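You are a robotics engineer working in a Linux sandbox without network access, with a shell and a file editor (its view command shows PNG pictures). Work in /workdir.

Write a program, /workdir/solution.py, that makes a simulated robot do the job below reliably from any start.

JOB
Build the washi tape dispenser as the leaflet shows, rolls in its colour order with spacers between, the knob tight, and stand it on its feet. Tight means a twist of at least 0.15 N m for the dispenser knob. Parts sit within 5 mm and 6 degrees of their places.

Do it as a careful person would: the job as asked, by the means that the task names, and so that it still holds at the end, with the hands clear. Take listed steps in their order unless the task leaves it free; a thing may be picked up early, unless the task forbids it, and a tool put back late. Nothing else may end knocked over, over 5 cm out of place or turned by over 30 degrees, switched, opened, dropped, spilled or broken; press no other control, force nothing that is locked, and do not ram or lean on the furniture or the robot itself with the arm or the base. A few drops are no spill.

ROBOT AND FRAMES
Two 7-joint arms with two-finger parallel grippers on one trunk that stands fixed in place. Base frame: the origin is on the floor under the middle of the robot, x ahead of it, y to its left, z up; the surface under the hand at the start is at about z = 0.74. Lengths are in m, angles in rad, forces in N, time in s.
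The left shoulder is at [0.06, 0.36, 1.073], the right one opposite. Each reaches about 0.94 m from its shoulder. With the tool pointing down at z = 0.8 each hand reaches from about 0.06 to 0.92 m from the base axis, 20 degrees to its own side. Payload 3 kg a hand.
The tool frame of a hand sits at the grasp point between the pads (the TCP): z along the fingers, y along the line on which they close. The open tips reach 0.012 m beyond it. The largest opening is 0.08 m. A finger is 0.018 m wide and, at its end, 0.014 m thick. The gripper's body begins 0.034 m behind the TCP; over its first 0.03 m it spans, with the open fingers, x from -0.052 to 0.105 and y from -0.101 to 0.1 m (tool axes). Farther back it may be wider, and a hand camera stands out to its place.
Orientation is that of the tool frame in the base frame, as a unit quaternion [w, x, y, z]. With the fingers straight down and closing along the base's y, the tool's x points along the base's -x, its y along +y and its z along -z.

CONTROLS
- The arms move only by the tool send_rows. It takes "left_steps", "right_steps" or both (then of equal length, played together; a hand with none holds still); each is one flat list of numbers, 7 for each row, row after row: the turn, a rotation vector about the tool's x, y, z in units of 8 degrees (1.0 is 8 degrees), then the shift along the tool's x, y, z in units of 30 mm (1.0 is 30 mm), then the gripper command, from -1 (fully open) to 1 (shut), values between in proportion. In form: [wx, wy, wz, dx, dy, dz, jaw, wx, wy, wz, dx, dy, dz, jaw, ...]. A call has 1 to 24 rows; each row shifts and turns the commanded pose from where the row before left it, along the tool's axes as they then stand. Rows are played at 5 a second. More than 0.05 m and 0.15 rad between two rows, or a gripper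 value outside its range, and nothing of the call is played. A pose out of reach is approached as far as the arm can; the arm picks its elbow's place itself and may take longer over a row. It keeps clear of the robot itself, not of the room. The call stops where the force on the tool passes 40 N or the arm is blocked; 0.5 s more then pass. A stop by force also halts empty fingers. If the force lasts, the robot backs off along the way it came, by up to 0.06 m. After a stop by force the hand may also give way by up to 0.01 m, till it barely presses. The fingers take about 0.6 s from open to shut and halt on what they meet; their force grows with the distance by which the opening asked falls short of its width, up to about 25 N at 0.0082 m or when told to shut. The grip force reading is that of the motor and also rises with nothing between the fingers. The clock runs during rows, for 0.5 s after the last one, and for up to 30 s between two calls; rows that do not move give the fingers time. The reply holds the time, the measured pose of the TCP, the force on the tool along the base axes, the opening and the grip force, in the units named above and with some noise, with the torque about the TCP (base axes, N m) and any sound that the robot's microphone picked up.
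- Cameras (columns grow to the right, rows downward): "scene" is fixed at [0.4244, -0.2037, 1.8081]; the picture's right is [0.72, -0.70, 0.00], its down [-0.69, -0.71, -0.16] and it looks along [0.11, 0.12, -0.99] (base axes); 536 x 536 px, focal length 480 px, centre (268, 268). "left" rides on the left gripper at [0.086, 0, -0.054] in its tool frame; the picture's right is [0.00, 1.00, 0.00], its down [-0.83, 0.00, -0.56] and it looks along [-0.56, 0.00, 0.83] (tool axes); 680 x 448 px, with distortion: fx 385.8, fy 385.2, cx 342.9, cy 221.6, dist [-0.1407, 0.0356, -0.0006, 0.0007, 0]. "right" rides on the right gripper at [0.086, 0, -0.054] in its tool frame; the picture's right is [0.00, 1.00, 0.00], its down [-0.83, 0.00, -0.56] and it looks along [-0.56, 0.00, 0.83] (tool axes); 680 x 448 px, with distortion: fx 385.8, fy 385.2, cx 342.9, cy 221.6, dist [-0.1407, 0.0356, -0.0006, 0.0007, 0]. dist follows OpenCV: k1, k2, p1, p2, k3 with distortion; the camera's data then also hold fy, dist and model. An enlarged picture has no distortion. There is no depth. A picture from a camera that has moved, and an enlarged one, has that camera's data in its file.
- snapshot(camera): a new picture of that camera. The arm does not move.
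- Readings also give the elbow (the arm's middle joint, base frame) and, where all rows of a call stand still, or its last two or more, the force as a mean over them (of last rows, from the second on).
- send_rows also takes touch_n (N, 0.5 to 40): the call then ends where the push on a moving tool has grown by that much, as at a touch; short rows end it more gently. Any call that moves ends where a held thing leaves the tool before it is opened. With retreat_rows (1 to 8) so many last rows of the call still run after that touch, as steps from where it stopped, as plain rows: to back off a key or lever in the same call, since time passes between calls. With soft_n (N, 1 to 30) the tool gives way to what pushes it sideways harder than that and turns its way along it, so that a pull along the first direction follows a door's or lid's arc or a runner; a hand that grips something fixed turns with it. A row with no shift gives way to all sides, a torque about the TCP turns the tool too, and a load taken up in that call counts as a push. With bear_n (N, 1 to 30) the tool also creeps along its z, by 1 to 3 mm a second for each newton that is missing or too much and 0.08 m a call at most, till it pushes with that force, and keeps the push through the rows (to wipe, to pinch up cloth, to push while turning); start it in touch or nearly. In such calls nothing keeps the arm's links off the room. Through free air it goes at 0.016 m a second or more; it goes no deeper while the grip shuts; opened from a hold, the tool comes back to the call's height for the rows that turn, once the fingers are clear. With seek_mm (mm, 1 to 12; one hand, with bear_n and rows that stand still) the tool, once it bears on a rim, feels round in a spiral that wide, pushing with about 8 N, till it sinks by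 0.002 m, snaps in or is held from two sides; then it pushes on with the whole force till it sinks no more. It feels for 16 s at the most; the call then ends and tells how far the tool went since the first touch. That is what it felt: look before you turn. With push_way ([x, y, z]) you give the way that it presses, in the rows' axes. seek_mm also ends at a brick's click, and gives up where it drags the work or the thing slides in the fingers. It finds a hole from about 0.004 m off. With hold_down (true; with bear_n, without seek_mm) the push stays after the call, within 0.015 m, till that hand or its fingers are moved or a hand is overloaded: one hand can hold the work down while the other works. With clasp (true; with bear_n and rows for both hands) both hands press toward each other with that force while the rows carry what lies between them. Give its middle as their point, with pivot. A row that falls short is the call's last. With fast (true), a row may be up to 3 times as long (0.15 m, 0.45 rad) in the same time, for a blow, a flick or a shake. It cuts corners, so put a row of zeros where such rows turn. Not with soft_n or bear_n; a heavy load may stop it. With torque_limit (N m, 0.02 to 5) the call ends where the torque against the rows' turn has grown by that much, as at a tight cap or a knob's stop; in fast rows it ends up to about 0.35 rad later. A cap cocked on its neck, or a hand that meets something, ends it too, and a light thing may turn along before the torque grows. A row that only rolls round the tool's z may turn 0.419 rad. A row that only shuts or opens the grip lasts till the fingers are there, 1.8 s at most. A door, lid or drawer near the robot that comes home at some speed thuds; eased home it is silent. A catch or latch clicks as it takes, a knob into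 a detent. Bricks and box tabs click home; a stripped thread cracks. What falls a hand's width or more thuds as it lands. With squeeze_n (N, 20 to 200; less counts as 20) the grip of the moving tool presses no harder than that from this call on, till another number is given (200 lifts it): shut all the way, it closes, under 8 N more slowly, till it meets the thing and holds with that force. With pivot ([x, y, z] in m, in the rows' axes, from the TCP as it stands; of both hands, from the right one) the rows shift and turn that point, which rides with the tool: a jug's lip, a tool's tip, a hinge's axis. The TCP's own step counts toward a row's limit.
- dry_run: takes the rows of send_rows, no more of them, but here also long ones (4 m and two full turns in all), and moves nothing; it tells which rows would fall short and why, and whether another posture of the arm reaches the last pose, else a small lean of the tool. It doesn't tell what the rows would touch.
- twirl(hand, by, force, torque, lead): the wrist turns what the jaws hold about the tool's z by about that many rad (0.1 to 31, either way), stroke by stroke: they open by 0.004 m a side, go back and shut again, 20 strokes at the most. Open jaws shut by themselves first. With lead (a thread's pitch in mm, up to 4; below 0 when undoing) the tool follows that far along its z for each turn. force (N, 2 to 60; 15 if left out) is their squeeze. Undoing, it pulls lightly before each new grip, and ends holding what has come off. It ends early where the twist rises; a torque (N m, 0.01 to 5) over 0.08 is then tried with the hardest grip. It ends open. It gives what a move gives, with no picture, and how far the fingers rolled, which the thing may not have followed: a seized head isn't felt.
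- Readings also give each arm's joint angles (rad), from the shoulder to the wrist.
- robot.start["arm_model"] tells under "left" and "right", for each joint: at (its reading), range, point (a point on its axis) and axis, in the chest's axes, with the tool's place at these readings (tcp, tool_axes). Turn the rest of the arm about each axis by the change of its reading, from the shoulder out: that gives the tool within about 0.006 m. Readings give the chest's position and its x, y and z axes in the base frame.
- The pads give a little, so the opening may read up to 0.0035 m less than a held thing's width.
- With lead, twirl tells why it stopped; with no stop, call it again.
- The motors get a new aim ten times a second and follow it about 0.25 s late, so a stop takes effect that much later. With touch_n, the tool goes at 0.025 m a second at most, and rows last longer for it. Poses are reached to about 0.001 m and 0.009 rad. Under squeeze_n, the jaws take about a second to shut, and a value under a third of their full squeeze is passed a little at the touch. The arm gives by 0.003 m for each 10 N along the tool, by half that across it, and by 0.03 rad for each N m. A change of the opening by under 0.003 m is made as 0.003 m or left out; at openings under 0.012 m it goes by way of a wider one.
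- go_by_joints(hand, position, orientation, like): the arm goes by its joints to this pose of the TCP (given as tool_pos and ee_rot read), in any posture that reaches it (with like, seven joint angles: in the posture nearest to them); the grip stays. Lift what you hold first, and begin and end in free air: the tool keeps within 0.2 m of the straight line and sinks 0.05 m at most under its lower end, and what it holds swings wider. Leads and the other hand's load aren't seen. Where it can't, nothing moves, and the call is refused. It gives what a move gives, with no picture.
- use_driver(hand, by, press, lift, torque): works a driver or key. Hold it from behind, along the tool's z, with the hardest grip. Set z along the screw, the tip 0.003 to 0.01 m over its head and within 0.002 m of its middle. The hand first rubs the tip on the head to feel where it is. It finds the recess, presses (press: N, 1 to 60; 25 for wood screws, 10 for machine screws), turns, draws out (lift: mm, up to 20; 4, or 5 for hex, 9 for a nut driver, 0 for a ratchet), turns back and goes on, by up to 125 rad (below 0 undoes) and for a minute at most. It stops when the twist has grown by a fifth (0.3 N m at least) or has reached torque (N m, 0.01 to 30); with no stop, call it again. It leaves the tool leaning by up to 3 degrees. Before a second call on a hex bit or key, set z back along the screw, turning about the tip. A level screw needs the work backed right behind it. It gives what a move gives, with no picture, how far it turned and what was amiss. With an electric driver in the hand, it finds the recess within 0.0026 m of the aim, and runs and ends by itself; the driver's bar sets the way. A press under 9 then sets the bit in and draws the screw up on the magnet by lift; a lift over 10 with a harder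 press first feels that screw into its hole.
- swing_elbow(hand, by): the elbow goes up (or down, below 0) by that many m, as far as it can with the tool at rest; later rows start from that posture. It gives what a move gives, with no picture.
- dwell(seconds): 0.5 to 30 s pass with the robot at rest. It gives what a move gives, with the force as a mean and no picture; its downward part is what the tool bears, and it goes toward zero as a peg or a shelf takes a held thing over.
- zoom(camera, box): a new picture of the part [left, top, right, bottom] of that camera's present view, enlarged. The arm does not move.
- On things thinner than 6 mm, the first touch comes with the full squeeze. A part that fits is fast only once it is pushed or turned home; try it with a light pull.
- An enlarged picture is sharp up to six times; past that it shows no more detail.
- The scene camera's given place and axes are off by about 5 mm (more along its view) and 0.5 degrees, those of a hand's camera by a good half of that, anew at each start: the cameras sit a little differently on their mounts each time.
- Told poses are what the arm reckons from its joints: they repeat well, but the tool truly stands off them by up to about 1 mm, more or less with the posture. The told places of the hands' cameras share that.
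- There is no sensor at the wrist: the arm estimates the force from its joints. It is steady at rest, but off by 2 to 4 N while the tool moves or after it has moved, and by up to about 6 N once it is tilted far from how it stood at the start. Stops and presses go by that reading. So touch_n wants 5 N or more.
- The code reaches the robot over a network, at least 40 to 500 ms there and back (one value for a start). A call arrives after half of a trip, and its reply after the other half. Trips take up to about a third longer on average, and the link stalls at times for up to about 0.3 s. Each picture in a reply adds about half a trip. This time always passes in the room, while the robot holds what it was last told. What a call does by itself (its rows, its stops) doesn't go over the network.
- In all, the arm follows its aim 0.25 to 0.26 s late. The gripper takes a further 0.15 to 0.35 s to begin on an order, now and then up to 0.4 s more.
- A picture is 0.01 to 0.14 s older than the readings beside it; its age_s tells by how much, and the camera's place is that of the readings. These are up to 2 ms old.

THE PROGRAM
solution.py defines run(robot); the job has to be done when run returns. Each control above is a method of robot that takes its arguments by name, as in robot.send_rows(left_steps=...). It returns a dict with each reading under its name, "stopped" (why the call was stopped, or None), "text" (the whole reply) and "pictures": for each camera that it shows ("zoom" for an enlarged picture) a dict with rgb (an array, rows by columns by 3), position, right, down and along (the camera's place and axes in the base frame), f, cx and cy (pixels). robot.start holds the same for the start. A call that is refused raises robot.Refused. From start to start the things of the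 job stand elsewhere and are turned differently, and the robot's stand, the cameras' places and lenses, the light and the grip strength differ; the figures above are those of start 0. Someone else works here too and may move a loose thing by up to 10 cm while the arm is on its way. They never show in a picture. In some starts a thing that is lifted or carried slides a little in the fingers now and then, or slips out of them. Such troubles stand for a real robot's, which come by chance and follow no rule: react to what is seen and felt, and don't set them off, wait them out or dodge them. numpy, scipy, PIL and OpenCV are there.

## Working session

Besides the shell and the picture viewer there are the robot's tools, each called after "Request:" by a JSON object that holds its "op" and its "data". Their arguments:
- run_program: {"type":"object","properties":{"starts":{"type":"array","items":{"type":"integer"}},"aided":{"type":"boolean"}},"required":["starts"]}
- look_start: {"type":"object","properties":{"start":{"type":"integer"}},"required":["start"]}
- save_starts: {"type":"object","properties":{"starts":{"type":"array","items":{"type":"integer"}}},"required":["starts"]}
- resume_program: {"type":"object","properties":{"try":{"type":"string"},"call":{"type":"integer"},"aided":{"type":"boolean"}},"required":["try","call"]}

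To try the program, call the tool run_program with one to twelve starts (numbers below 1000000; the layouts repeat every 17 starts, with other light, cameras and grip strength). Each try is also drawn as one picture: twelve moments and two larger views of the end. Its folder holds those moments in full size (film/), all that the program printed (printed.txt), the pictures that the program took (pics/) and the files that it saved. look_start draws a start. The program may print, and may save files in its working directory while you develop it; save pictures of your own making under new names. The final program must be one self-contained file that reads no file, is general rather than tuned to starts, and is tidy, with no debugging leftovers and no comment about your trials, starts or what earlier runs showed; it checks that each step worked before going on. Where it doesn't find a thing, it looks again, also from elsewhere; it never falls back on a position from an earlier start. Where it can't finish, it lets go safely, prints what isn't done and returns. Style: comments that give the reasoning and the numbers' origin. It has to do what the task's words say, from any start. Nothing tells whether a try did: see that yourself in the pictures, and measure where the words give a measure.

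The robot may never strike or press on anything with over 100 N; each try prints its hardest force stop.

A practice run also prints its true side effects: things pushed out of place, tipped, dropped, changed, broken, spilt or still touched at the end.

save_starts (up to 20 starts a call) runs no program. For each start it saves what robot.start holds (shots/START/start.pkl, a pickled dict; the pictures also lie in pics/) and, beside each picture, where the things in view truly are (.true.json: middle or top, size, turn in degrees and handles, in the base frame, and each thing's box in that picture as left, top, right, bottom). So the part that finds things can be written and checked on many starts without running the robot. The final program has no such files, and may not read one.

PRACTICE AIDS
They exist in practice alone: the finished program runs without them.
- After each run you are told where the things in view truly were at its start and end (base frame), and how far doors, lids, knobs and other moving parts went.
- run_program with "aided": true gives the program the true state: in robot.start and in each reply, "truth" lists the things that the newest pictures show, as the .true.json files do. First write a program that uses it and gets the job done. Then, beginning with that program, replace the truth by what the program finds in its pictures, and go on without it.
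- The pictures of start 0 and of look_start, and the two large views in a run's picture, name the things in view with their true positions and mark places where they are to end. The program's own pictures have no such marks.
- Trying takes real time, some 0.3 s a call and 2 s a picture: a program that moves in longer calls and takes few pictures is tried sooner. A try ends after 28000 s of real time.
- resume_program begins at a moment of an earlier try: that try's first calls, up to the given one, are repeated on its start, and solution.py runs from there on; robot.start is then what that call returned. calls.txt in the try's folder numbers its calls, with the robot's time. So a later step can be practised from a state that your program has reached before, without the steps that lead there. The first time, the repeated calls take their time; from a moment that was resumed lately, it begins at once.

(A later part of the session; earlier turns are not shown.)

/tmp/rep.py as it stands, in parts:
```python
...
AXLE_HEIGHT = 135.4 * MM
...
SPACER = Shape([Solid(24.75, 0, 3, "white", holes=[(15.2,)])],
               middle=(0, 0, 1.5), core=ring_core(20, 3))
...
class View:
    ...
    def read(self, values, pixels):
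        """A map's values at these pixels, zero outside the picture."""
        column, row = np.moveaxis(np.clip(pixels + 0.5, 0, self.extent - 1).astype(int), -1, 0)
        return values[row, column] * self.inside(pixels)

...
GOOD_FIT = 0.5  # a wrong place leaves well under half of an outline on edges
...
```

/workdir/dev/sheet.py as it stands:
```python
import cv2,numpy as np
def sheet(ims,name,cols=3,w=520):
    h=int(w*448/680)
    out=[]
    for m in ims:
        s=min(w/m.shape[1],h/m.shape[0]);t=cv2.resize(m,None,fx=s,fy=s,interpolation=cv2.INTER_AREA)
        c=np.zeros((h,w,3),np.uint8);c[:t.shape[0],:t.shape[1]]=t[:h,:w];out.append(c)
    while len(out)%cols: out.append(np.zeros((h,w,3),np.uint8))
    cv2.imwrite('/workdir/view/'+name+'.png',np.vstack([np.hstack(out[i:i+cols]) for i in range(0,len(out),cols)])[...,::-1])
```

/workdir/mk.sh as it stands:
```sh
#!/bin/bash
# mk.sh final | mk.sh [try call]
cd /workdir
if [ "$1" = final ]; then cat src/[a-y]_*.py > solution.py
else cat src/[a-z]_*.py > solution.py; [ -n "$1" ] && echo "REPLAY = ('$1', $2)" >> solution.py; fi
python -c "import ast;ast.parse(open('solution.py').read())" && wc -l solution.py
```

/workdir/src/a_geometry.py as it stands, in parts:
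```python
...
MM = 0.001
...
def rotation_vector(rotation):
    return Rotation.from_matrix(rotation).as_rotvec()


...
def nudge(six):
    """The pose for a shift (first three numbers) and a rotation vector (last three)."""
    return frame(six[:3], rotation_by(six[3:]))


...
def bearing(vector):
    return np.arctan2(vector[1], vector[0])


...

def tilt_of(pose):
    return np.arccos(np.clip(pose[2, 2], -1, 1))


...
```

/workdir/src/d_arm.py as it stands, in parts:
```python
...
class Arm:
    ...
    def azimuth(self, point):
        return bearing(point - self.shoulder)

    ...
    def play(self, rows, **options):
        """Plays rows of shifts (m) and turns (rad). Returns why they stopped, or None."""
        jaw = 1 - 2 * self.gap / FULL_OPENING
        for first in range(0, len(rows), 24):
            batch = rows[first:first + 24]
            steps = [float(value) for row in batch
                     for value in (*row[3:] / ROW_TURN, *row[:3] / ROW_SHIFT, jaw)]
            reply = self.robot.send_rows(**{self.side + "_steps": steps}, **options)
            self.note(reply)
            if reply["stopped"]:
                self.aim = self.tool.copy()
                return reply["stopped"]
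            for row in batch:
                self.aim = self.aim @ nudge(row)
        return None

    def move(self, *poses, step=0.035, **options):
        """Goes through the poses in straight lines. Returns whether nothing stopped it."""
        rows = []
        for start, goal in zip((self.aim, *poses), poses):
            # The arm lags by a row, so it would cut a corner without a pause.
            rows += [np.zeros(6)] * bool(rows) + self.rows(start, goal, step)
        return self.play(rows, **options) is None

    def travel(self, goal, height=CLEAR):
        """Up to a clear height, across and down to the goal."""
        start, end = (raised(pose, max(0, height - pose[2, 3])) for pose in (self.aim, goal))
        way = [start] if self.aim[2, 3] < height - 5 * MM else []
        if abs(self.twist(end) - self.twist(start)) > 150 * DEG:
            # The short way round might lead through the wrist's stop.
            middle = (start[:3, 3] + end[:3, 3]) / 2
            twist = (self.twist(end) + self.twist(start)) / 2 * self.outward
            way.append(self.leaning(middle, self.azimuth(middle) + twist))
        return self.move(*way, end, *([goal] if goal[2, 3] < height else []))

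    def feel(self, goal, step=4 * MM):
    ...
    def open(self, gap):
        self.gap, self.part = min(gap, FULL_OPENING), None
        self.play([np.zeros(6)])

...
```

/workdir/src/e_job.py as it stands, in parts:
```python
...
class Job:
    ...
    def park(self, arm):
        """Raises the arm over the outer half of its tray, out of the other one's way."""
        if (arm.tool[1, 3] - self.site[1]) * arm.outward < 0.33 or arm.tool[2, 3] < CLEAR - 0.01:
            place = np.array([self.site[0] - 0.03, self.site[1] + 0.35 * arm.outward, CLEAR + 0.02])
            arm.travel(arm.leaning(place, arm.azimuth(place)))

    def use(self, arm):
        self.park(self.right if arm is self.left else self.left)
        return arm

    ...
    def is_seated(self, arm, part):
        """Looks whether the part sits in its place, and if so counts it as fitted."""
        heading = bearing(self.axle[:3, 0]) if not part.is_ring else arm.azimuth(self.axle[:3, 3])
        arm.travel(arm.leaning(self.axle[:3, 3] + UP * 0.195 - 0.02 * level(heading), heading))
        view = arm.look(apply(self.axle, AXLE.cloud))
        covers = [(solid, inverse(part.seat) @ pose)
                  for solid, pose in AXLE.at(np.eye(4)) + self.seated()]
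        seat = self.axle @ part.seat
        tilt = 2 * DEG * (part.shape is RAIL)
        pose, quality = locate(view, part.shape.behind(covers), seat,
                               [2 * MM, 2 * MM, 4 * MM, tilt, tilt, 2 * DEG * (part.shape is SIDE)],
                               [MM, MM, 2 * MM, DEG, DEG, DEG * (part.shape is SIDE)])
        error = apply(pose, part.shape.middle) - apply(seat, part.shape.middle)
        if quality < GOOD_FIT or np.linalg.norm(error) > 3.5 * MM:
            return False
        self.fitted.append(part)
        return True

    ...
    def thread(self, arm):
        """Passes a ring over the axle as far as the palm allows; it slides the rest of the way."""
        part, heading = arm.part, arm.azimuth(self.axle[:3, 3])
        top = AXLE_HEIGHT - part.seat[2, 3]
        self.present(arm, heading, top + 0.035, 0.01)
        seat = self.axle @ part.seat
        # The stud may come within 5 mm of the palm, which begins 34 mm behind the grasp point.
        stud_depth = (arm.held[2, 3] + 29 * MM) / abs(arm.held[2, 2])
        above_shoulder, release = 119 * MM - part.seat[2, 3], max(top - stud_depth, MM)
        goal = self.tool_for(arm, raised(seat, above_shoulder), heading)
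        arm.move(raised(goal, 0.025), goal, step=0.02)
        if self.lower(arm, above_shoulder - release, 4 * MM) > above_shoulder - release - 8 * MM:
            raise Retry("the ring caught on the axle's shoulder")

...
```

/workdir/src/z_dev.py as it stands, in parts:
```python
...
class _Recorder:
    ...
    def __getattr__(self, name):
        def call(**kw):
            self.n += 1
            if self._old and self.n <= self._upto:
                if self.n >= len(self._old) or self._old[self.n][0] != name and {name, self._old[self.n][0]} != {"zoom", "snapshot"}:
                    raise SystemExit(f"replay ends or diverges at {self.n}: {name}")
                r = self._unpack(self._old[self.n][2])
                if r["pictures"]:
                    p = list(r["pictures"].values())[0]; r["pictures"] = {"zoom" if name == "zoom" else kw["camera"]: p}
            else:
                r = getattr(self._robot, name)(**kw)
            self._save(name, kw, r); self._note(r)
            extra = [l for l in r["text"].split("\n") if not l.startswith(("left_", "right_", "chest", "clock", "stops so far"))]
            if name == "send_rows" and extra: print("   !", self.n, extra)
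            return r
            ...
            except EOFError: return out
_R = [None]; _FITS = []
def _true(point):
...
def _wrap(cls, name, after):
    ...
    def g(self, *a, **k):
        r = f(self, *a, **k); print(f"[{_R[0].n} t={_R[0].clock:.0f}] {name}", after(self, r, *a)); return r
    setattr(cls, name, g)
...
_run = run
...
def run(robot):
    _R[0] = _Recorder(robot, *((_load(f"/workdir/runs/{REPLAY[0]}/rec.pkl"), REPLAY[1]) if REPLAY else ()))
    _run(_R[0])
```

```bash
cd /workdir && ls -l --time-style=full-iso runs/011_start3/pics | awk '{print $7,$9}' | grep png | head -40 | tr '\n' ' '; echo; ls -l --time-style=full-iso runs/011_start2/pics | awk '{print $7,$9}' | grep png | head -50 | tr '\n' ' '; tail -3 runs/011_start2/calls.txt; nproc
```

```text
00:00:00.000000000 000_left.png 00:00:00.000000000 000_right.png 00:00:00.000000000 000_scene.png 00:00:00.000000000 004_left.png 00:00:00.000000000 006_left.png 00:00:00.000000000 009_left.png 00:00:00.000000000 011_left.png 00:00:00.000000000 014_left.png 00:00:00.000000000 016_left.png 00:00:00.000000000 020_right.png 00:00:00.000000000 023_right.png 00:00:00.000000000 025_right.png 00:00:00.000000000 028_right.png 00:00:00.000000000 030_right.png 00:00:00.000000000 033_right.png 00:00:00.000000000 036_left.png 00:00:00.000000000 039_left.png 00:00:00.000000000 049_left.png 00:00:00.000000000 052_left.png 00:00:00.000000000 058_left.png 00:00:00.000000000 064_zoom.png 00:00:00.000000000 068_right.png 00:00:00.000000000 074_right.png 00:00:00.000000000 081_right.png 00:00:00.000000000 088_right.png 00:00:00.000000000 095_right.png 00:00:00.000000000 101_right.png 00:00:00.000000000 109_right.png 00:00:00.000000000 115_right.png 00:00:00.000000000 122_right.png 00:00:00.000000000 128_right.png 00:00:00.000000000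 135_right.png 00:00:00.000000000 141_right.png 00:00:00.000000000 148_right.png 00:00:00.000000000 153_right.png 00:00:00.000000000 160_right.png 
00:00:00.000000000 000_left.png 00:00:00.000000000 000_right.png 00:00:00.000000000 000_scene.png 00:00:00.000000000 004_left.png 00:00:00.000000000 006_left.png 00:00:00.000000000 009_left.png 00:00:00.000000000 011_left.png 00:00:00.000000000 014_left.png 00:00:00.000000000 017_left.png 00:00:00.000000000 021_right.png 00:00:00.000000000 024_right.png 00:00:00.000000000 026_right.png 00:00:00.000000000 029_right.png 00:00:00.000000000 031_right.png 00:00:00.000000000 034_right.png 00:00:00.000000000 038_left.png 00:00:00.000000000 042_right.png 00:00:00.000000000 053_right.png 00:00:00.000000000 057_left.png 00:00:00.000000000 063_left.png 00:00:00.000000000 070_zoom.png 00:00:00.000000000 072_zoom.png 00:00:00.000000000 074_left.png 00:00:00.000000000 077_left.png 00:00:00.000000000 081_right.png 00:00:00.000000000 084_left.png 00:00:00.000000000 088_right.png 00:00:00.000000000 092_left.png 00:00:00.000000000 094_left.png 00:00:00.000000000 098_right.png 00:00:00.000000000 101_left.png 00:00:00.000000000 105_right.png 00:00:00.000000000 108_left.png 00:00:00.000000000 112_right.png 00:00:00.000000000 115_left.png 00:00:00.000000000 118_right.png 00:00:00.000000000 122_left.png 00:00:00.000000000 124_right.png 00:00:00.000000000 126_left.png 00:00:00.000000000 129_right.png 00:00:00.000000000 131_left.png 00:00:00.000000000 133_right.png 105 194.2 s snapshot
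106 197.2 s send_rows
107 197.6 s snapshot
2
```

```bash
cd /workdir && python - <<'EOF'
import re
def sub(f,a,b):
    s=open(f).read(); assert s.count(a)==1,(f,a,s.count(a)); open(f,'w').write(s.replace(a,b))
sub('src/d_arm.py','''            if reply["stopped"]:
                self.aim = self.tool.copy()
                return reply["stopped"]
''','''            if reply["stopped"]:
                on_line = "row's line" in reply["text"]
                self.aim = self.as_far_as_got(batch) if on_line else self.tool.copy()
                return reply["stopped"]
''')
sub('src/d_arm.py','''    def move(self, *poses''','''    def as_far_as_got(self, rows):
        """The pose on the rows' way that is nearest to the tool; a touch leaves the aim there."""
        start, way = self.aim, []
        for row in rows:
            way += [start @ nudge(row * share) for share in np.linspace(0, 1, 20)]
            start = way[-1]
        return min(way, key=lambda pose: discrepancy(pose, self.tool))

    def move(self, *poses''')
sub('src/d_arm.py','''        return self.move(*way, end, *([goal] if goal[2, 3] < height else []))
''','''        arrived = self.move(*way, end, *([goal] if goal[2, 3] < height else []))
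        if arrived and discrepancy(self.tool, goal) > 4 * MM:
            # Rows are relative, so an aim that is out of step would spoil all later moves.
            self.aim = self.tool.copy()
            arrived = self.move(goal)
        return arrived
''')
sub('src/a_geometry.py','''def tilt_of(''','''def discrepancy(a, b):
    """How far two poses differ (m); a turn counts by what it does at 0.1 m."""
    return (np.linalg.norm(a[:3, 3] - b[:3, 3])
            + 0.1 * np.linalg.norm(rotation_vector(a[:3, :3].T @ b[:3, :3])))


def tilt_of(''')
sub('src/e_job.py','''        if quality < GOOD_FIT or np.linalg.norm(error) > 3.5 * MM:
            return False''','''        # Seen from above, a height is much less certain than a place.
        if quality < GOOD_FIT or np.linalg.norm(error / [3, 3, 7]) > MM:
            return False''')
sub('src/e_job.py','''        part, heading = arm.part, arm.azimuth(self.axle[:3, 3])
        top = AXLE_HEIGHT - part.seat[2, 3]
''','''        part, heading = arm.part, arm.azimuth(self.axle[:3, 3])
        if part.shape is SPACER:  # white like the cloth, it only shows against a tray
            heading = bearing(self.trays[self.other(arm).side][:3, 3] - self.axle[:3, 3])
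        top = AXLE_HEIGHT - part.seat[2, 3]
''')
sub('src/e_job.py','''    def use(self, arm):
        self.park(self.right if arm is self.left else self.left)
''','''    def other(self, arm):
        return self.right if arm is self.left else self.left

    def use(self, arm):
        self.park(self.other(arm))
''')
sub('src/z_dev.py','''"stops so far"))]''','''"stops so far")) and "joints allow" not in l]''')
sub('src/z_dev.py','''print(f"[{_R[0].n} t={_R[0].clock:.0f}] {name}"''','''print(f"[{_R[0].n} t={_R[0].clock:.0f} w={_time.time()-_T0:.0f}] {name}"''')
sub('src/z_dev.py','''_R = [None]; _FITS = []''','''_R = [None]; _FITS = []; _T0 = _time.time()''')
sub('src/z_dev.py','''    _run(_R[0])''','''    import builtins
    log = open("log.txt", "w"); _print = builtins.print
    def p(*a, **k):
        _print(*a, **k, file=log); log.flush()
        if not str(a[0]).startswith(("[", " ")): _print(f"[{_R[0].n} t={_R[0].clock:.0f}]", *a)
    globals()["print"] = p
    print("wall", _time.strftime("%H:%M:%S"))
    _run(_R[0])
    print("end wall", _time.strftime("%H:%M:%S"))''')
EOF
./mk.sh
```

```text
1575 solution.py
```

Request:
{"op": "run_program", "data": {"starts": [2,3], "aided": true}}

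```text
start 2: the program ran to its end; ended at 723 s after 330 calls; force stops 0; side effects: none; picture: runs/012_start2/film.png
truly, at the start (base frame, m): dispenser axle middle [0.572, -0.013, 0.808], turned 11.0 degrees; pink washi roll middle [0.606, 0.262, 0.751], turned -85.0 degrees; spacer disc middle [0.536, -0.197, 0.753], turned -88.0 degrees; orange washi roll middle [0.52, 0.335, 0.751], turned -85.0 degrees; spacer disc middle [0.539, -0.277, 0.753], turned -88.0 degrees; yellow washi roll middle [0.613, 0.182, 0.751], turned -85.0 degrees; spacer disc middle [0.542, -0.357, 0.753], turned -88.0 degrees; green washi roll middle [0.534, 0.176, 0.751], turned -85.0 degrees; spacer disc middle [0.616, -0.195, 0.753], turned -88.0 degrees; blue washi roll middle [0.6, 0.342, 0.751], turned -85.0 degrees; spacer disc middle [0.619, -0.275, 0.753], turned -88.0 degrees; purple washi roll middle [0.527, 0.255, 0.751], turned -85.0 degrees; tape rail middle [0.684, 0.319, 0.809], turned -85.0 degrees; dispenser side middle [0.701, -0.267, 0.756], turned -178.0 degrees; dispenser knob middle [0.692, 0.224, 0.753], turned -85.0 degrees; green spacer tray middle [0.621, -0.275, 0.746], turned -88.0 degrees
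truly, at the end (base frame, m): dispenser axle middle [0.6, -0.004, 0.808], turned -100.0 degrees; pink washi roll middle [0.613, -0.004, 0.756], turned -119.0 degrees; spacer disc middle [0.613, -0.004, 0.783], turned -47.0 degrees; orange washi roll middle [0.613, -0.005, 0.774], turned -129.0 degrees; spacer disc middle [0.614, -0.004, 0.819], turned -10.0 degrees; yellow washi roll middle [0.613, -0.004, 0.792], turned -81.0 degrees; spacer disc middle [0.613, -0.005, 0.837], turned -36.0 degrees; green washi roll middle [0.614, -0.004, 0.81], turned -77.0 degrees; spacer disc middle [0.614, -0.004, 0.765], turned -55.0 degrees; blue washi roll middle [0.614, -0.004, 0.828], turned -77.0 degrees; spacer disc middle [0.613, -0.003, 0.801], turned -6.0 degrees; purple washi roll middle [0.613, -0.004, 0.846], turned -107.0 degrees; tape rail middle [0.569, -0.005, 0.802], turned -81.0 degrees; dispenser side middle [0.704, -0.264, 0.756], turned -178.0 degrees; dispenser knob middle [0.692, 0.224, 0.753], turned -85.0 degrees; grey tape tray middle [0.608, 0.262, 0.757], turned -85.0 degrees
[0 t=0] wall 11:13:34
[61 t=128] fit the spacer 1: the part cannot be made out in the fingers
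[83 t=172] fit the orange roll: the fingers missed the part
[236 t=478] fit the side: the axle has moved
[244 t=502] fit the side: the part cannot be made out in the fingers
[262 t=549] fit the side: the axle has moved
[272 t=572] fit the side: the rail cannot be made out
[290 t=619] fit the side: the axle has moved
[301 t=644] fit the side: the rail cannot be made out
[312 t=669] fit the side: the part cannot be made out in the fingers
[329 t=713] fit the side: the axle has moved
[329 t=713] Stopped: the axle has moved. Not done: fit the side; fit the knob; tighten the knob; stand the dispenser on its feet.
[330 t=723] end wall 11:35:23

start 3: the program ran to its end; ended at 430 s after 263 calls; force stops 0; side effects: none; picture: runs/012_start3/film.png
truly, at the start (base frame, m): dispenser axle middle [0.724, 0.018, 0.808], turned -32.0 degrees; pink washi roll middle [0.698, 0.225, 0.751], turned -90.0 degrees; spacer disc middle [0.634, -0.233, 0.753], turned -94.0 degrees; orange washi roll middle [0.618, 0.305, 0.751], turned -90.0 degrees; spacer disc middle [0.629, -0.313, 0.753], turned -94.0 degrees; yellow washi roll middle [0.698, 0.145, 0.751], turned -90.0 degrees; spacer disc middle [0.624, -0.392, 0.753], turned -94.0 degrees; green washi roll middle [0.618, 0.145, 0.751], turned -90.0 degrees; spacer disc middle [0.714, -0.238, 0.753], turned -94.0 degrees; blue washi roll middle [0.698, 0.305, 0.751], turned -90.0 degrees; spacer disc middle [0.709, -0.318, 0.753], turned -94.0 degrees; purple washi roll middle [0.618, 0.225, 0.751], turned -90.0 degrees; tape rail middle [0.78, 0.275, 0.809], turned -90.0 degrees; dispenser side middle [0.791, -0.319, 0.756], turned 176.0 degrees; dispenser knob middle [0.78, 0.18, 0.753],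 turned -90.0 degrees; green spacer tray middle [0.711, -0.318, 0.746], turned -94.0 degrees
truly, at the end (base frame, m): dispenser axle middle [0.638, -0.05, 0.808], turned -97.0 degrees; pink washi roll middle [0.651, -0.049, 0.756], turned -121.0 degrees; spacer disc middle [0.651, -0.05, 0.765], turned -22.0 degrees; orange washi roll middle [0.651, -0.05, 0.774], turned -67.0 degrees; spacer disc middle [0.629, -0.306, 0.753], turned -94.0 degrees; yellow washi roll middle [0.698, 0.145, 0.751], turned -90.0 degrees; spacer disc middle [0.623, -0.386, 0.753], turned -94.0 degrees; green washi roll middle [0.618, 0.145, 0.751], turned -90.0 degrees; spacer disc middle [0.652, -0.046, 0.852], turned -84.0 degrees; blue washi roll middle [0.698, 0.305, 0.751], turned -90.0 degrees; spacer disc middle [0.709, -0.312, 0.753], turned -94.0 degrees; purple washi roll middle [0.618, 0.225, 0.751], turned -90.0 degrees; tape rail middle [0.78, 0.275, 0.809], turned -90.0 degrees; dispenser side middle [0.791, -0.314, 0.756], turned 175.0 degrees; dispenser knob middle [0.78, 0.18, 0.753], turned -90.0 degrees; grey tape tray middle [0.7, 0.225, 0.757], turned -90.0 degrees
[0 t=0] wall 11:13:34
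[61 t=100] fit the spacer 1: the ring caught on the axle's shoulder
[72 t=118] fit the spacer 1: the part cannot be made out in the fingers
[83 t=135] fit the spacer 1: the part cannot be made out in the fingers
[95 t=158] fit the spacer 1: the part cannot be made out in the fingers
[109 t=185] fit the spacer 1: the ring caught on the axle's shoulder
[148 t=250] fit the spacer 2: the ring caught on the axle's shoulder
[159 t=268] fit the spacer 2: the part cannot be made out in the fingers
[172 t=290] fit the spacer 2: the ring caught on the axle's shoulder
[183 t=308] fit the spacer 2: the part cannot be made out in the fingers
[194 t=326] fit the spacer 2: the part cannot be made out in the fingers
[210 t=352] fit the spacer 2: the part is not in its seat
[263 t=430] Stopped: the spacer 2 was not found. Not done: fit the spacer 2; fit the yellow roll; fit the spacer 3; fit the green roll; fit the spacer 4; fit the blue roll; fit the spacer 5; fit the purple roll; fit the rail; fit the side; fit the knob; tighten the knob; stand the dispenser on its feet.
[263 t=430] end wall 11:27:41
```

```bash
cd /workdir && cut -c1-170 runs/012_start3/log.txt | sed -n 12,100p; python dev/replay.py 012_start3 measure_held,50-210
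```

```text
[44 t=72 w=110] close left True 0.0426 F -0.9
      fit measure_held q=0.77 c=0.93 moved [-0.   0.2  0. ]
[46 t=76 w=118] measure_held [0.1 0.1 1.1] axis [-0.1 -0.3] true pink washi roll d=[-0.3  1.2  1.8] yaw -122.0 tilt 0
      fit see_axle q=0.92 c=0.99 moved [-0.3 -0.1  0.6]
[46 t=76 w=118] see_axle True [652.2 -47.4 740. ] yaw -9.3 tilt 0.0 true dispenser axle d=[ 1.5  0.6 -0. ] yaw -98.0 tilt 0
[48 t=80 w=124] lower left 0.6 F 0.6
      fit is_seated q=0.98 c=0.88 moved [-0.4  1.6  3.6]
[51 t=83 w=129] is_seated pink roll True ======
[52 t=86 w=132] plan_grasp spacer 1 [ 635.5 -232.8  753.1] yaw 0.0 tilt 0.0 heading 42 (0, 0.0575)
      fit fetch q=0.89 c=1.00 moved [-1.2  0.   0.6]
[57 t=93 w=142] close right True 0.0491 F 0.5
      fit measure_held q=0.58 c=0.89 moved [-0.2 -1.5  1.3]
      fit measure_held q=0.58 c=0.89 moved [-0.2 -1.5  1.3]
[59 t=96 w=150] measure_held [ 1.7 -0.  -2.1] axis [-0.3  0.1] true spacer disc d=[-0.6 -1.7  2.8] yaw -56.0 tilt 0
      fit see_axle q=0.72 c=1.00 moved [-0.9 -0.3  0.5]
[59 t=96 w=151] see_axle True [651.3 -47.7 740. ] yaw -7.4 tilt 0.0 true dispenser axle d=[ 0.6 -0.1  0. ] yaw -98.0 tilt 0
   ! 61 ["stopped in row 5 (right hand): the force on the tool changed by as much as was asked; the commanded pose now lies on the row's line, as far along as the tool go
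[61 t=100 w=159] lower left 10.8 F 1.3
fit the spacer 1: the ring caught on the axle's shoulder
[65 t=109 w=177] plan_grasp spacer 1 [ 634.3 -232.8  753.6] yaw 0.0 tilt 0.0 heading 42 (0, 0.0575)
      fit fetch q=0.88 c=1.00 moved [ 0.8  1.1 -0.2]
[70 t=114 w=185] close right True 0.0489 F 0.6
      fit measure_held q=0.14 c=0.82 moved [-0.6  0.4  2.3]
      fit measure_held q=0.14 c=0.82 moved [-0.6  0.4  2.3]
fit the spacer 1: the part cannot be made out in the fingers
[76 t=126 w=209] plan_grasp spacer 1 [ 635.1 -231.7  753.4] yaw 0.0 tilt 0.0 heading 43 (0, 0.0575)
      fit fetch q=0.85 c=1.00 moved [-0.1  1.7  0.1]
[81 t=132 w=217] close right True 0.0491 F 1.4
      fit measure_held q=0.45 c=0.93 moved [-0.  -0.3  0.7]
      fit measure_held q=0.44 c=0.93 moved [-0.  -0.3  0.7]
fit the spacer 1: the part cannot be made out in the fingers
   ! 85 ["stopped in row 9 (right hand): the force on the tool changed by as much as was asked; the commanded pose now lies on the row's line, as far along as the tool go
[87 t=144 w=244] plan_grasp spacer 1 [ 635.  -230.   753.5] yaw 0.0 tilt 0.0 heading -47 (0, 0.0575)
      fit fetch q=0.91 c=1.00 moved [ 0.1  1.9 -0.2]
[92 t=152 w=255] close right True 0.0491 F 1.0
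      fit measure_held q=0.13 c=0.93 moved [ 0.2 -0.6  2.3]
      fit measure_held q=0.13 c=0.93 moved [ 0.2 -0.6  2.3]
fit the spacer 1: the part cannot be made out in the fingers
[100 t=170 w=298] plan_grasp spacer 1 [ 635.1 -228.2  753.3] yaw 0.0 tilt 0.0 heading 13 (0, 0.0655)
      fit fetch q=0.85 c=1.00 moved [ 0.4  1.3 -0. ]
[105 t=177 w=314] close right True 0.0491 F 0.8
      fit measure_held q=0.89 c=0.93 moved [0.1 0.8 1.5]
[107 t=181 w=326] measure_held [-0.7  0.1 -2.4] axis [-0.3  0.4] true spacer disc d=[-0.6 -1.1  2.2] yaw -29.0 tilt 0
      fit see_axle q=0.72 c=1.00 moved [-0.4  0.9  0.5]
[107 t=181 w=326] see_axle True [650.9 -46.9 740. ] yaw -6.6 tilt 0.0 true dispenser axle d=[0.3 0.6 0. ] yaw -97.0 tilt 0
   ! 109 ["stopped in row 5 (right hand): the force on the tool changed by as much as was asked; the commanded pose now lies on the row's line, as far along as the tool g
[109 t=185 w=335] lower left 12.4 F 0.8
fit the spacer 1: the ring caught on the axle's shoulder
[113 t=194 w=358] plan_grasp spacer 1 [ 635.5 -226.9  753.3] yaw 0.0 tilt 0.0 heading 13 (0, 0.0655)
      fit fetch q=0.87 c=1.00 moved [-0.4  1.7  0.1]
[118 t=200 w=376] close right True 0.0489 F 0.0
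      fit measure_held q=0.63 c=0.96 moved [0.2 1.6 0.2]
[120 t=204 w=392] measure_held [-2.1  0.1 -1.5] axis [-0.5  0.1] true spacer disc d=[ 0.1 -0.4  2.5] yaw -22.0 tilt 0
      fit see_axle q=0.77 c=1.00 moved [-0.1 -0.1  0.6]
[120 t=204 w=392] see_axle True [650.8 -47.  740. ] yaw -7.0 tilt 0.0 true dispenser axle d=[0.2 0.5 0. ] yaw -98.0 tilt 0
[122 t=207 w=402] lower left 0.2 F -0.4
      fit is_seated q=0.89 c=1.00 moved [-0.2  0.7  3.7]
[125 t=211 w=412] is_seated spacer 1 True ======
[126 t=214 w=416] plan_grasp orange roll [621.3 304.2 744.6] yaw 0.0 tilt 0.0 heading -46 (0, 0.0594)
      fit fetch q=0.85 c=0.90 moved [-3.2  2.3  1.1]
[131 t=222 w=428] close left True 0.0428 F -1.2
      fit measure_held q=0.64 c=0.76 moved [-0.1  0.1 -0.4]
[133 t=226 w=439] measure_held [-0.2 -0.2  2. ] axis [ 1.4 -1.1] true orange washi roll d=[-0.   1.7  1.6] yaw -72.0 tilt 0
      fit see_axle q=0.88 c=1.00 moved [1.9 2.3 0.6]
[133 t=226 w=439] see_axle True [652.7 -44.6 740. ] yaw -7.6 tilt 0.0 true dispenser axle d=[2.1 1.  0. ] yaw -96.0 tilt 0
[135 t=230 w=449] lower left -1.0 F -1.3
      fit is_seated q=1.00 c=0.91 moved [-0.5  0.8  3.3]
[138 t=233 w=455] is_seated orange roll True ======
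[139 t=236 w=458] plan_grasp spacer 2 [ 716.2 -238.4  752.8] yaw 0.0 tilt 0.0 heading 50 (0, 0.0655)
      fit fetch q=0.91 c=1.00 moved [-0.5  4.7  0.5]
[144 t=243 w=471] close right True 0.0487 F 0.9
      fit measure_held q=0.74 c=0.93 moved [-0.1 -0.   0.6]
[146 t=246 w=482] measure_held [ 0.6  0.1 -1.4] axis [-0.4  0.2] true spacer disc d=[ 0.4 -0.2  1.8] yaw -66.0 tilt 0
      fit see_axle q=0.70 c=1.00 moved [-0.1  0.   0.5]
[146 t=246 w=482] see_axle True [652.7 -44.6 740. ] yaw -5.4 tilt 0.0 true dispenser axle d=[0.  0.5 0. ] yaw -96.0 tilt 0
   ! 148 ["stopped in row 5 (right hand): the force on the tool changed by as much as was asked; the commanded pose now lies on the row's line, as far along as the tool g
[148 t=250 w=492] lower left 12.4 F 0.7
fit the spacer 2: the ring caught on the axle's shoulder
[152 t=259 w=514] plan_grasp spacer 2 [ 715.7 -233.7  753.3] yaw 0.0 tilt 0.0 heading 61 (0, 0.0655)
      fit fetch q=0.90 c=1.00 moved [-1.3  1.7  0.1]
[157 t=265 w=524] close right True 0.0489 F 0.8
      fit measure_held q=0.28 c=0.93 moved [-0.2 -0.1 -0.3]
      fit measure_held q=0.28 c=0.93 moved [-0.2 -0.1 -0.3]
fit the spacer 2: the part cannot be made out in the fingers
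[163 t=277 w=551] plan_grasp spacer 2 [ 714.4 -232.   753.3] yaw 0.0 tilt 0.0 heading 61 (0, 0.0655)
      fit fetch q=0.86 c=1.00 moved [-0.9  2.  -0.1]
[168 t=283 w=563] close right True 0.0493 F 0.8
      fit measure_held q=0.88 c=0.96 moved [-0.  -0.4  0.2]
[170 t=287 w=575] measure_held [ 2.  -0.1  0.3] axis [-0.5 -0.1] true spacer disc d=[-0.4 -0.5  1.1] yaw -77.0 tilt 0
20 fits
```

View /workdir/view/rep.png

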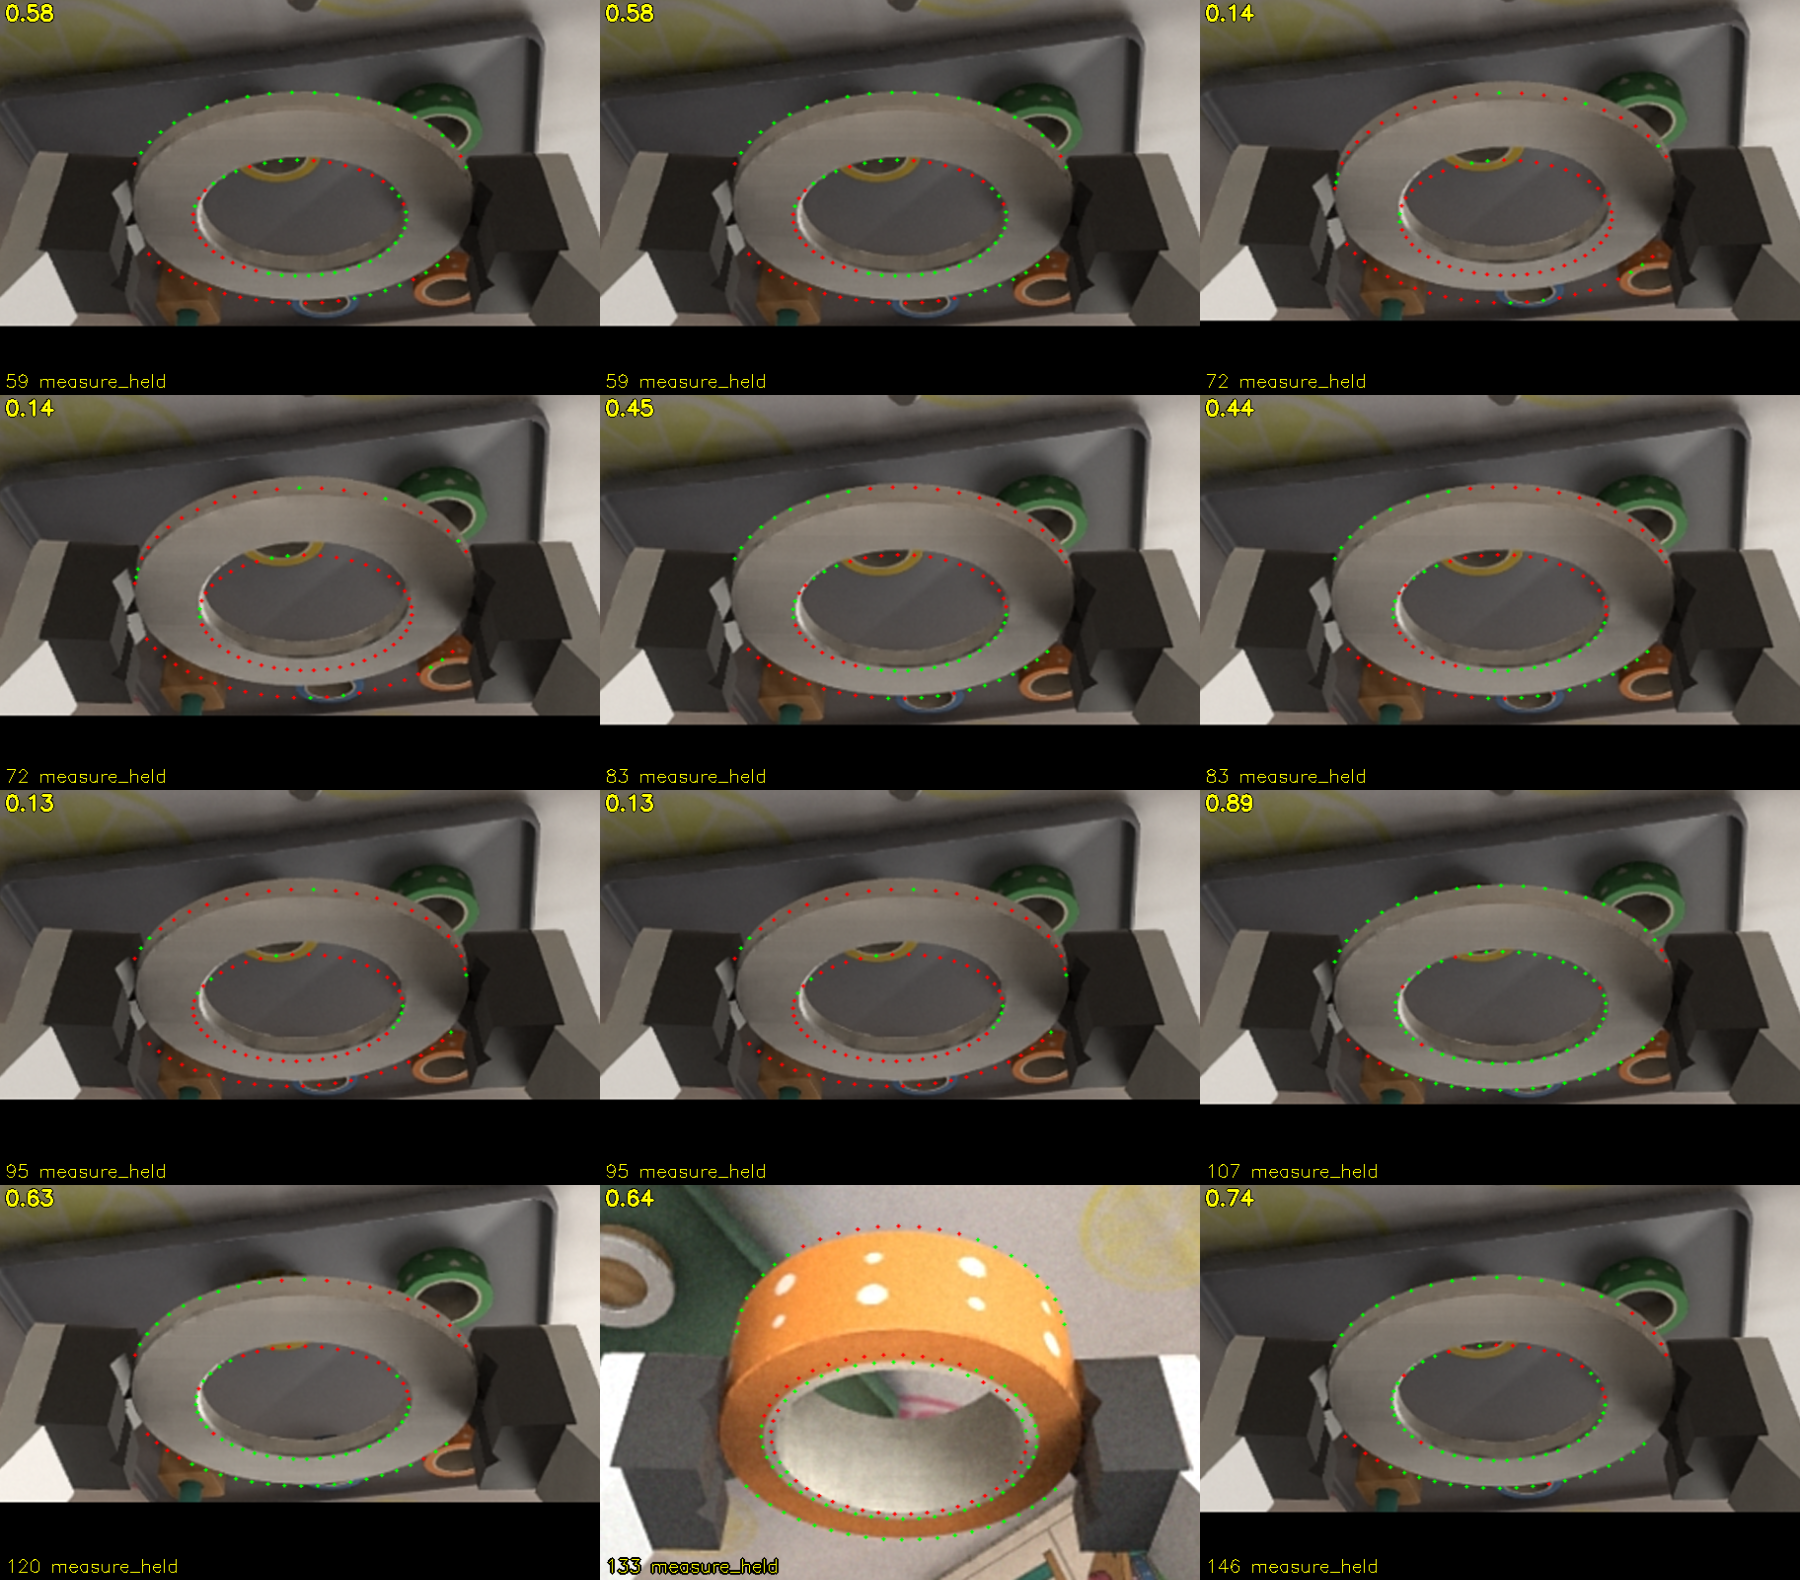

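```bash
cd /workdir && python dev/replay.py 012_start3 200-212; cp view/rep.png view/rep2.png; cut -c1-170 runs/012_start2/log.txt | grep -n "lower\|\[2[0-9][0-9] \|fit the" | head -90
```

```text
5 fits
17:[50 t=108 w=153] lower left -0.5 F 1.6
25:fit the spacer 1: the part cannot be made out in the fingers
33:[74 t=155 w=241] lower left 0.1 F 1.1
39:fit the orange roll: the fingers missed the part
49:[96 t=197 w=306] lower left 0.5 F 1.0
60:[109 t=222 w=354] lower left -0.3 F 0.8
70:[122 t=248 w=405] lower left 0.1 F 0.8
80:[135 t=273 w=459] lower left -0.4 F 1.2
90:[148 t=300 w=510] lower left 0.7 F 1.6
101:[161 t=324 w=564] lower left -0.2 F 0.8
111:[174 t=352 w=622] lower left 0.3 F 1.6
121:[187 t=378 w=680] lower left -0.2 F 1.4
131:[200 t=405 w=738] lower left 0.9 F 3.7
133:[203 t=408 w=758] is_seated purple roll True ======
134:[203 t=408 w=758] plan_grasp rail [688.7 323.2 747.4] yaw 0.0 tilt 0.0 heading -3 (0, 0.029)
136:[208 t=418 w=771] close left True 0.0123 F 2.3
138:[210 t=423 w=783] measure_held [ 1.2 -0.1 -0. ] axis [-0.5 -0.2] true tape rail d=[ 0.  -0.1  2.3] yaw -81.0 tilt 0
140:[210 t=423 w=783] see_axle True [612.9  -4.3 740. ] yaw -10.3 tilt 0.0 true dispenser axle d=[ 0.2 -0.  -0. ] yaw -100.0 tilt 0
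141:[211 t=423 w=786] close_up [612.9  -4.2 740.4] yaw -10.2 tilt 0.0
143:[213 t=426 w=791] measure_held [ 0.9  0.2 -0.6] axis [-0.9 -0.2] true tape rail d=[-0.7 -0.6  2.1] yaw -81.0 tilt 0
144:[217 t=431 w=800] correct err [-0.15 -0.75  0.07]
145:[218 t=433 w=814] lower left 1.8 F 5.2
147:[221 t=438 w=841] is_seated rail True ======
148:[222 t=442 w=845] plan_grasp side [ 700.4 -280.2  752.5] yaw -87.7 tilt 0.0 heading -88 (0, 0.07200000000000001)
150:[227 t=451 w=858] close right True 0.0552 F 1.6
152:[229 t=456 w=869] measure_held [-0.3  0.1 -2.2] axis [-0.2 -0.2] true dispenser side d=[ 3.  -2.   1.5] yaw -100.0 tilt 0
154:[229 t=456 w=870] see_axle False [612.9  -4.2 740.4] yaw -10.2 tilt 0.0 true dispenser axle d=[0.2 0.1 0.4] yaw -100.0 tilt 0
155:fit the side: the axle has moved
156:[237 t=488 w=925] plan_grasp side [ 703.7 -278.9  752.6] yaw -88.0 tilt 0.0 heading -88 (0, 0.07200000000000001)
158:[242 t=497 w=939] close right True 0.0552 F 2.8
161:fit the side: the part cannot be made out in the fingers
162:[248 t=514 w=968] plan_grasp side [ 704.4 -279.1  752.9] yaw -88.1 tilt 0.0 heading -88 (0, 0.07200000000000001)
164:[253 t=521 w=979] close right True 0.0552 F 0.5
166:[255 t=526 w=989] measure_held [-2.7 -0.2 -0.6] axis [ 0.7 -0.6] true dispenser side d=[ 3.4 -0.4 -0.7] yaw -100.0 tilt 0
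168:[255 t=526 w=989] see_axle False [612.9  -4.1 740. ] yaw -10.4 tilt 0.0 true dispenser axle d=[0.3 0.2 0. ] yaw -100.0 tilt 0
169:fit the side: the axle has moved
170:[263 t=558 w=1045] plan_grasp side [ 705.1 -277.1  752.8] yaw -87.6 tilt 0.0 heading -88 (0, 0.07200000000000001)
172:[268 t=568 w=1060] close right True 0.0552 F -1.0
174:[270 t=572 w=1069] measure_held [-0.1  0.  -2.3] axis [0.2 0. ] true dispenser side d=[ 1.9 -0.4  0.5] yaw -100.0 tilt 0
176:[270 t=572 w=1069] see_axle True [615.7  -5.6 740. ] yaw -13.5 tilt 0.0 true dispenser axle d=[ 3.1 -0.7  0. ] yaw -100.0 tilt 0
177:[271 t=572 w=1072] close_up [616.1  -5.5 740. ] yaw -13.5 tilt 0.0
179:fit the side: the rail cannot be made out
180:[276 t=585 w=1091] plan_grasp side [ 705.  -276.2  753.1] yaw -87.8 tilt 0.0 heading -88 (0, 0.07200000000000001)
182:[281 t=592 w=1101] close right True 0.0552 F -0.8
185:[283 t=597 w=1110] measure_held [-0.9 -0.1 -1.5] axis [ 0.  -0.7] true dispenser side d=[ 3.7 -1.  -0.5] yaw -104.0 tilt 0
187:[283 t=597 w=1110] see_axle False [615.7  -5.6 740. ] yaw -13.5 tilt 0.0 true dispenser axle d=[ 3.1 -0.7  0. ] yaw -100.0 tilt 0
188:fit the side: the axle has moved
189:[291 t=629 w=1164] plan_grasp side [ 705.9 -276.3  752.5] yaw -87.5 tilt 0.0 heading -87 (0, 0.07200000000000001)
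191:[297 t=640 w=1179] close right True 0.0552 F -0.2
193:[299 t=644 w=1188] measure_held [ 0.7 -0.3  0. ] axis [ 0.6 -0.2] true dispenser side d=[ 1.5 -1.4 -0.3] yaw -101.0 tilt 0
195:[299 t=644 w=1188] see_axle True [616.   -5.9 740. ] yaw -13.8 tilt 0.0 true dispenser axle d=[ 3.3 -0.9  0. ] yaw -100.0 tilt 0
198:fit the side: the rail cannot be made out
204:fit the side: the part cannot be made out in the fingers
213:fit the side: the axle has moved
214:Stopped: the axle has moved. Not done: fit the side; fit the knob; tighten the knob; stand the dispenser on its feet.
```

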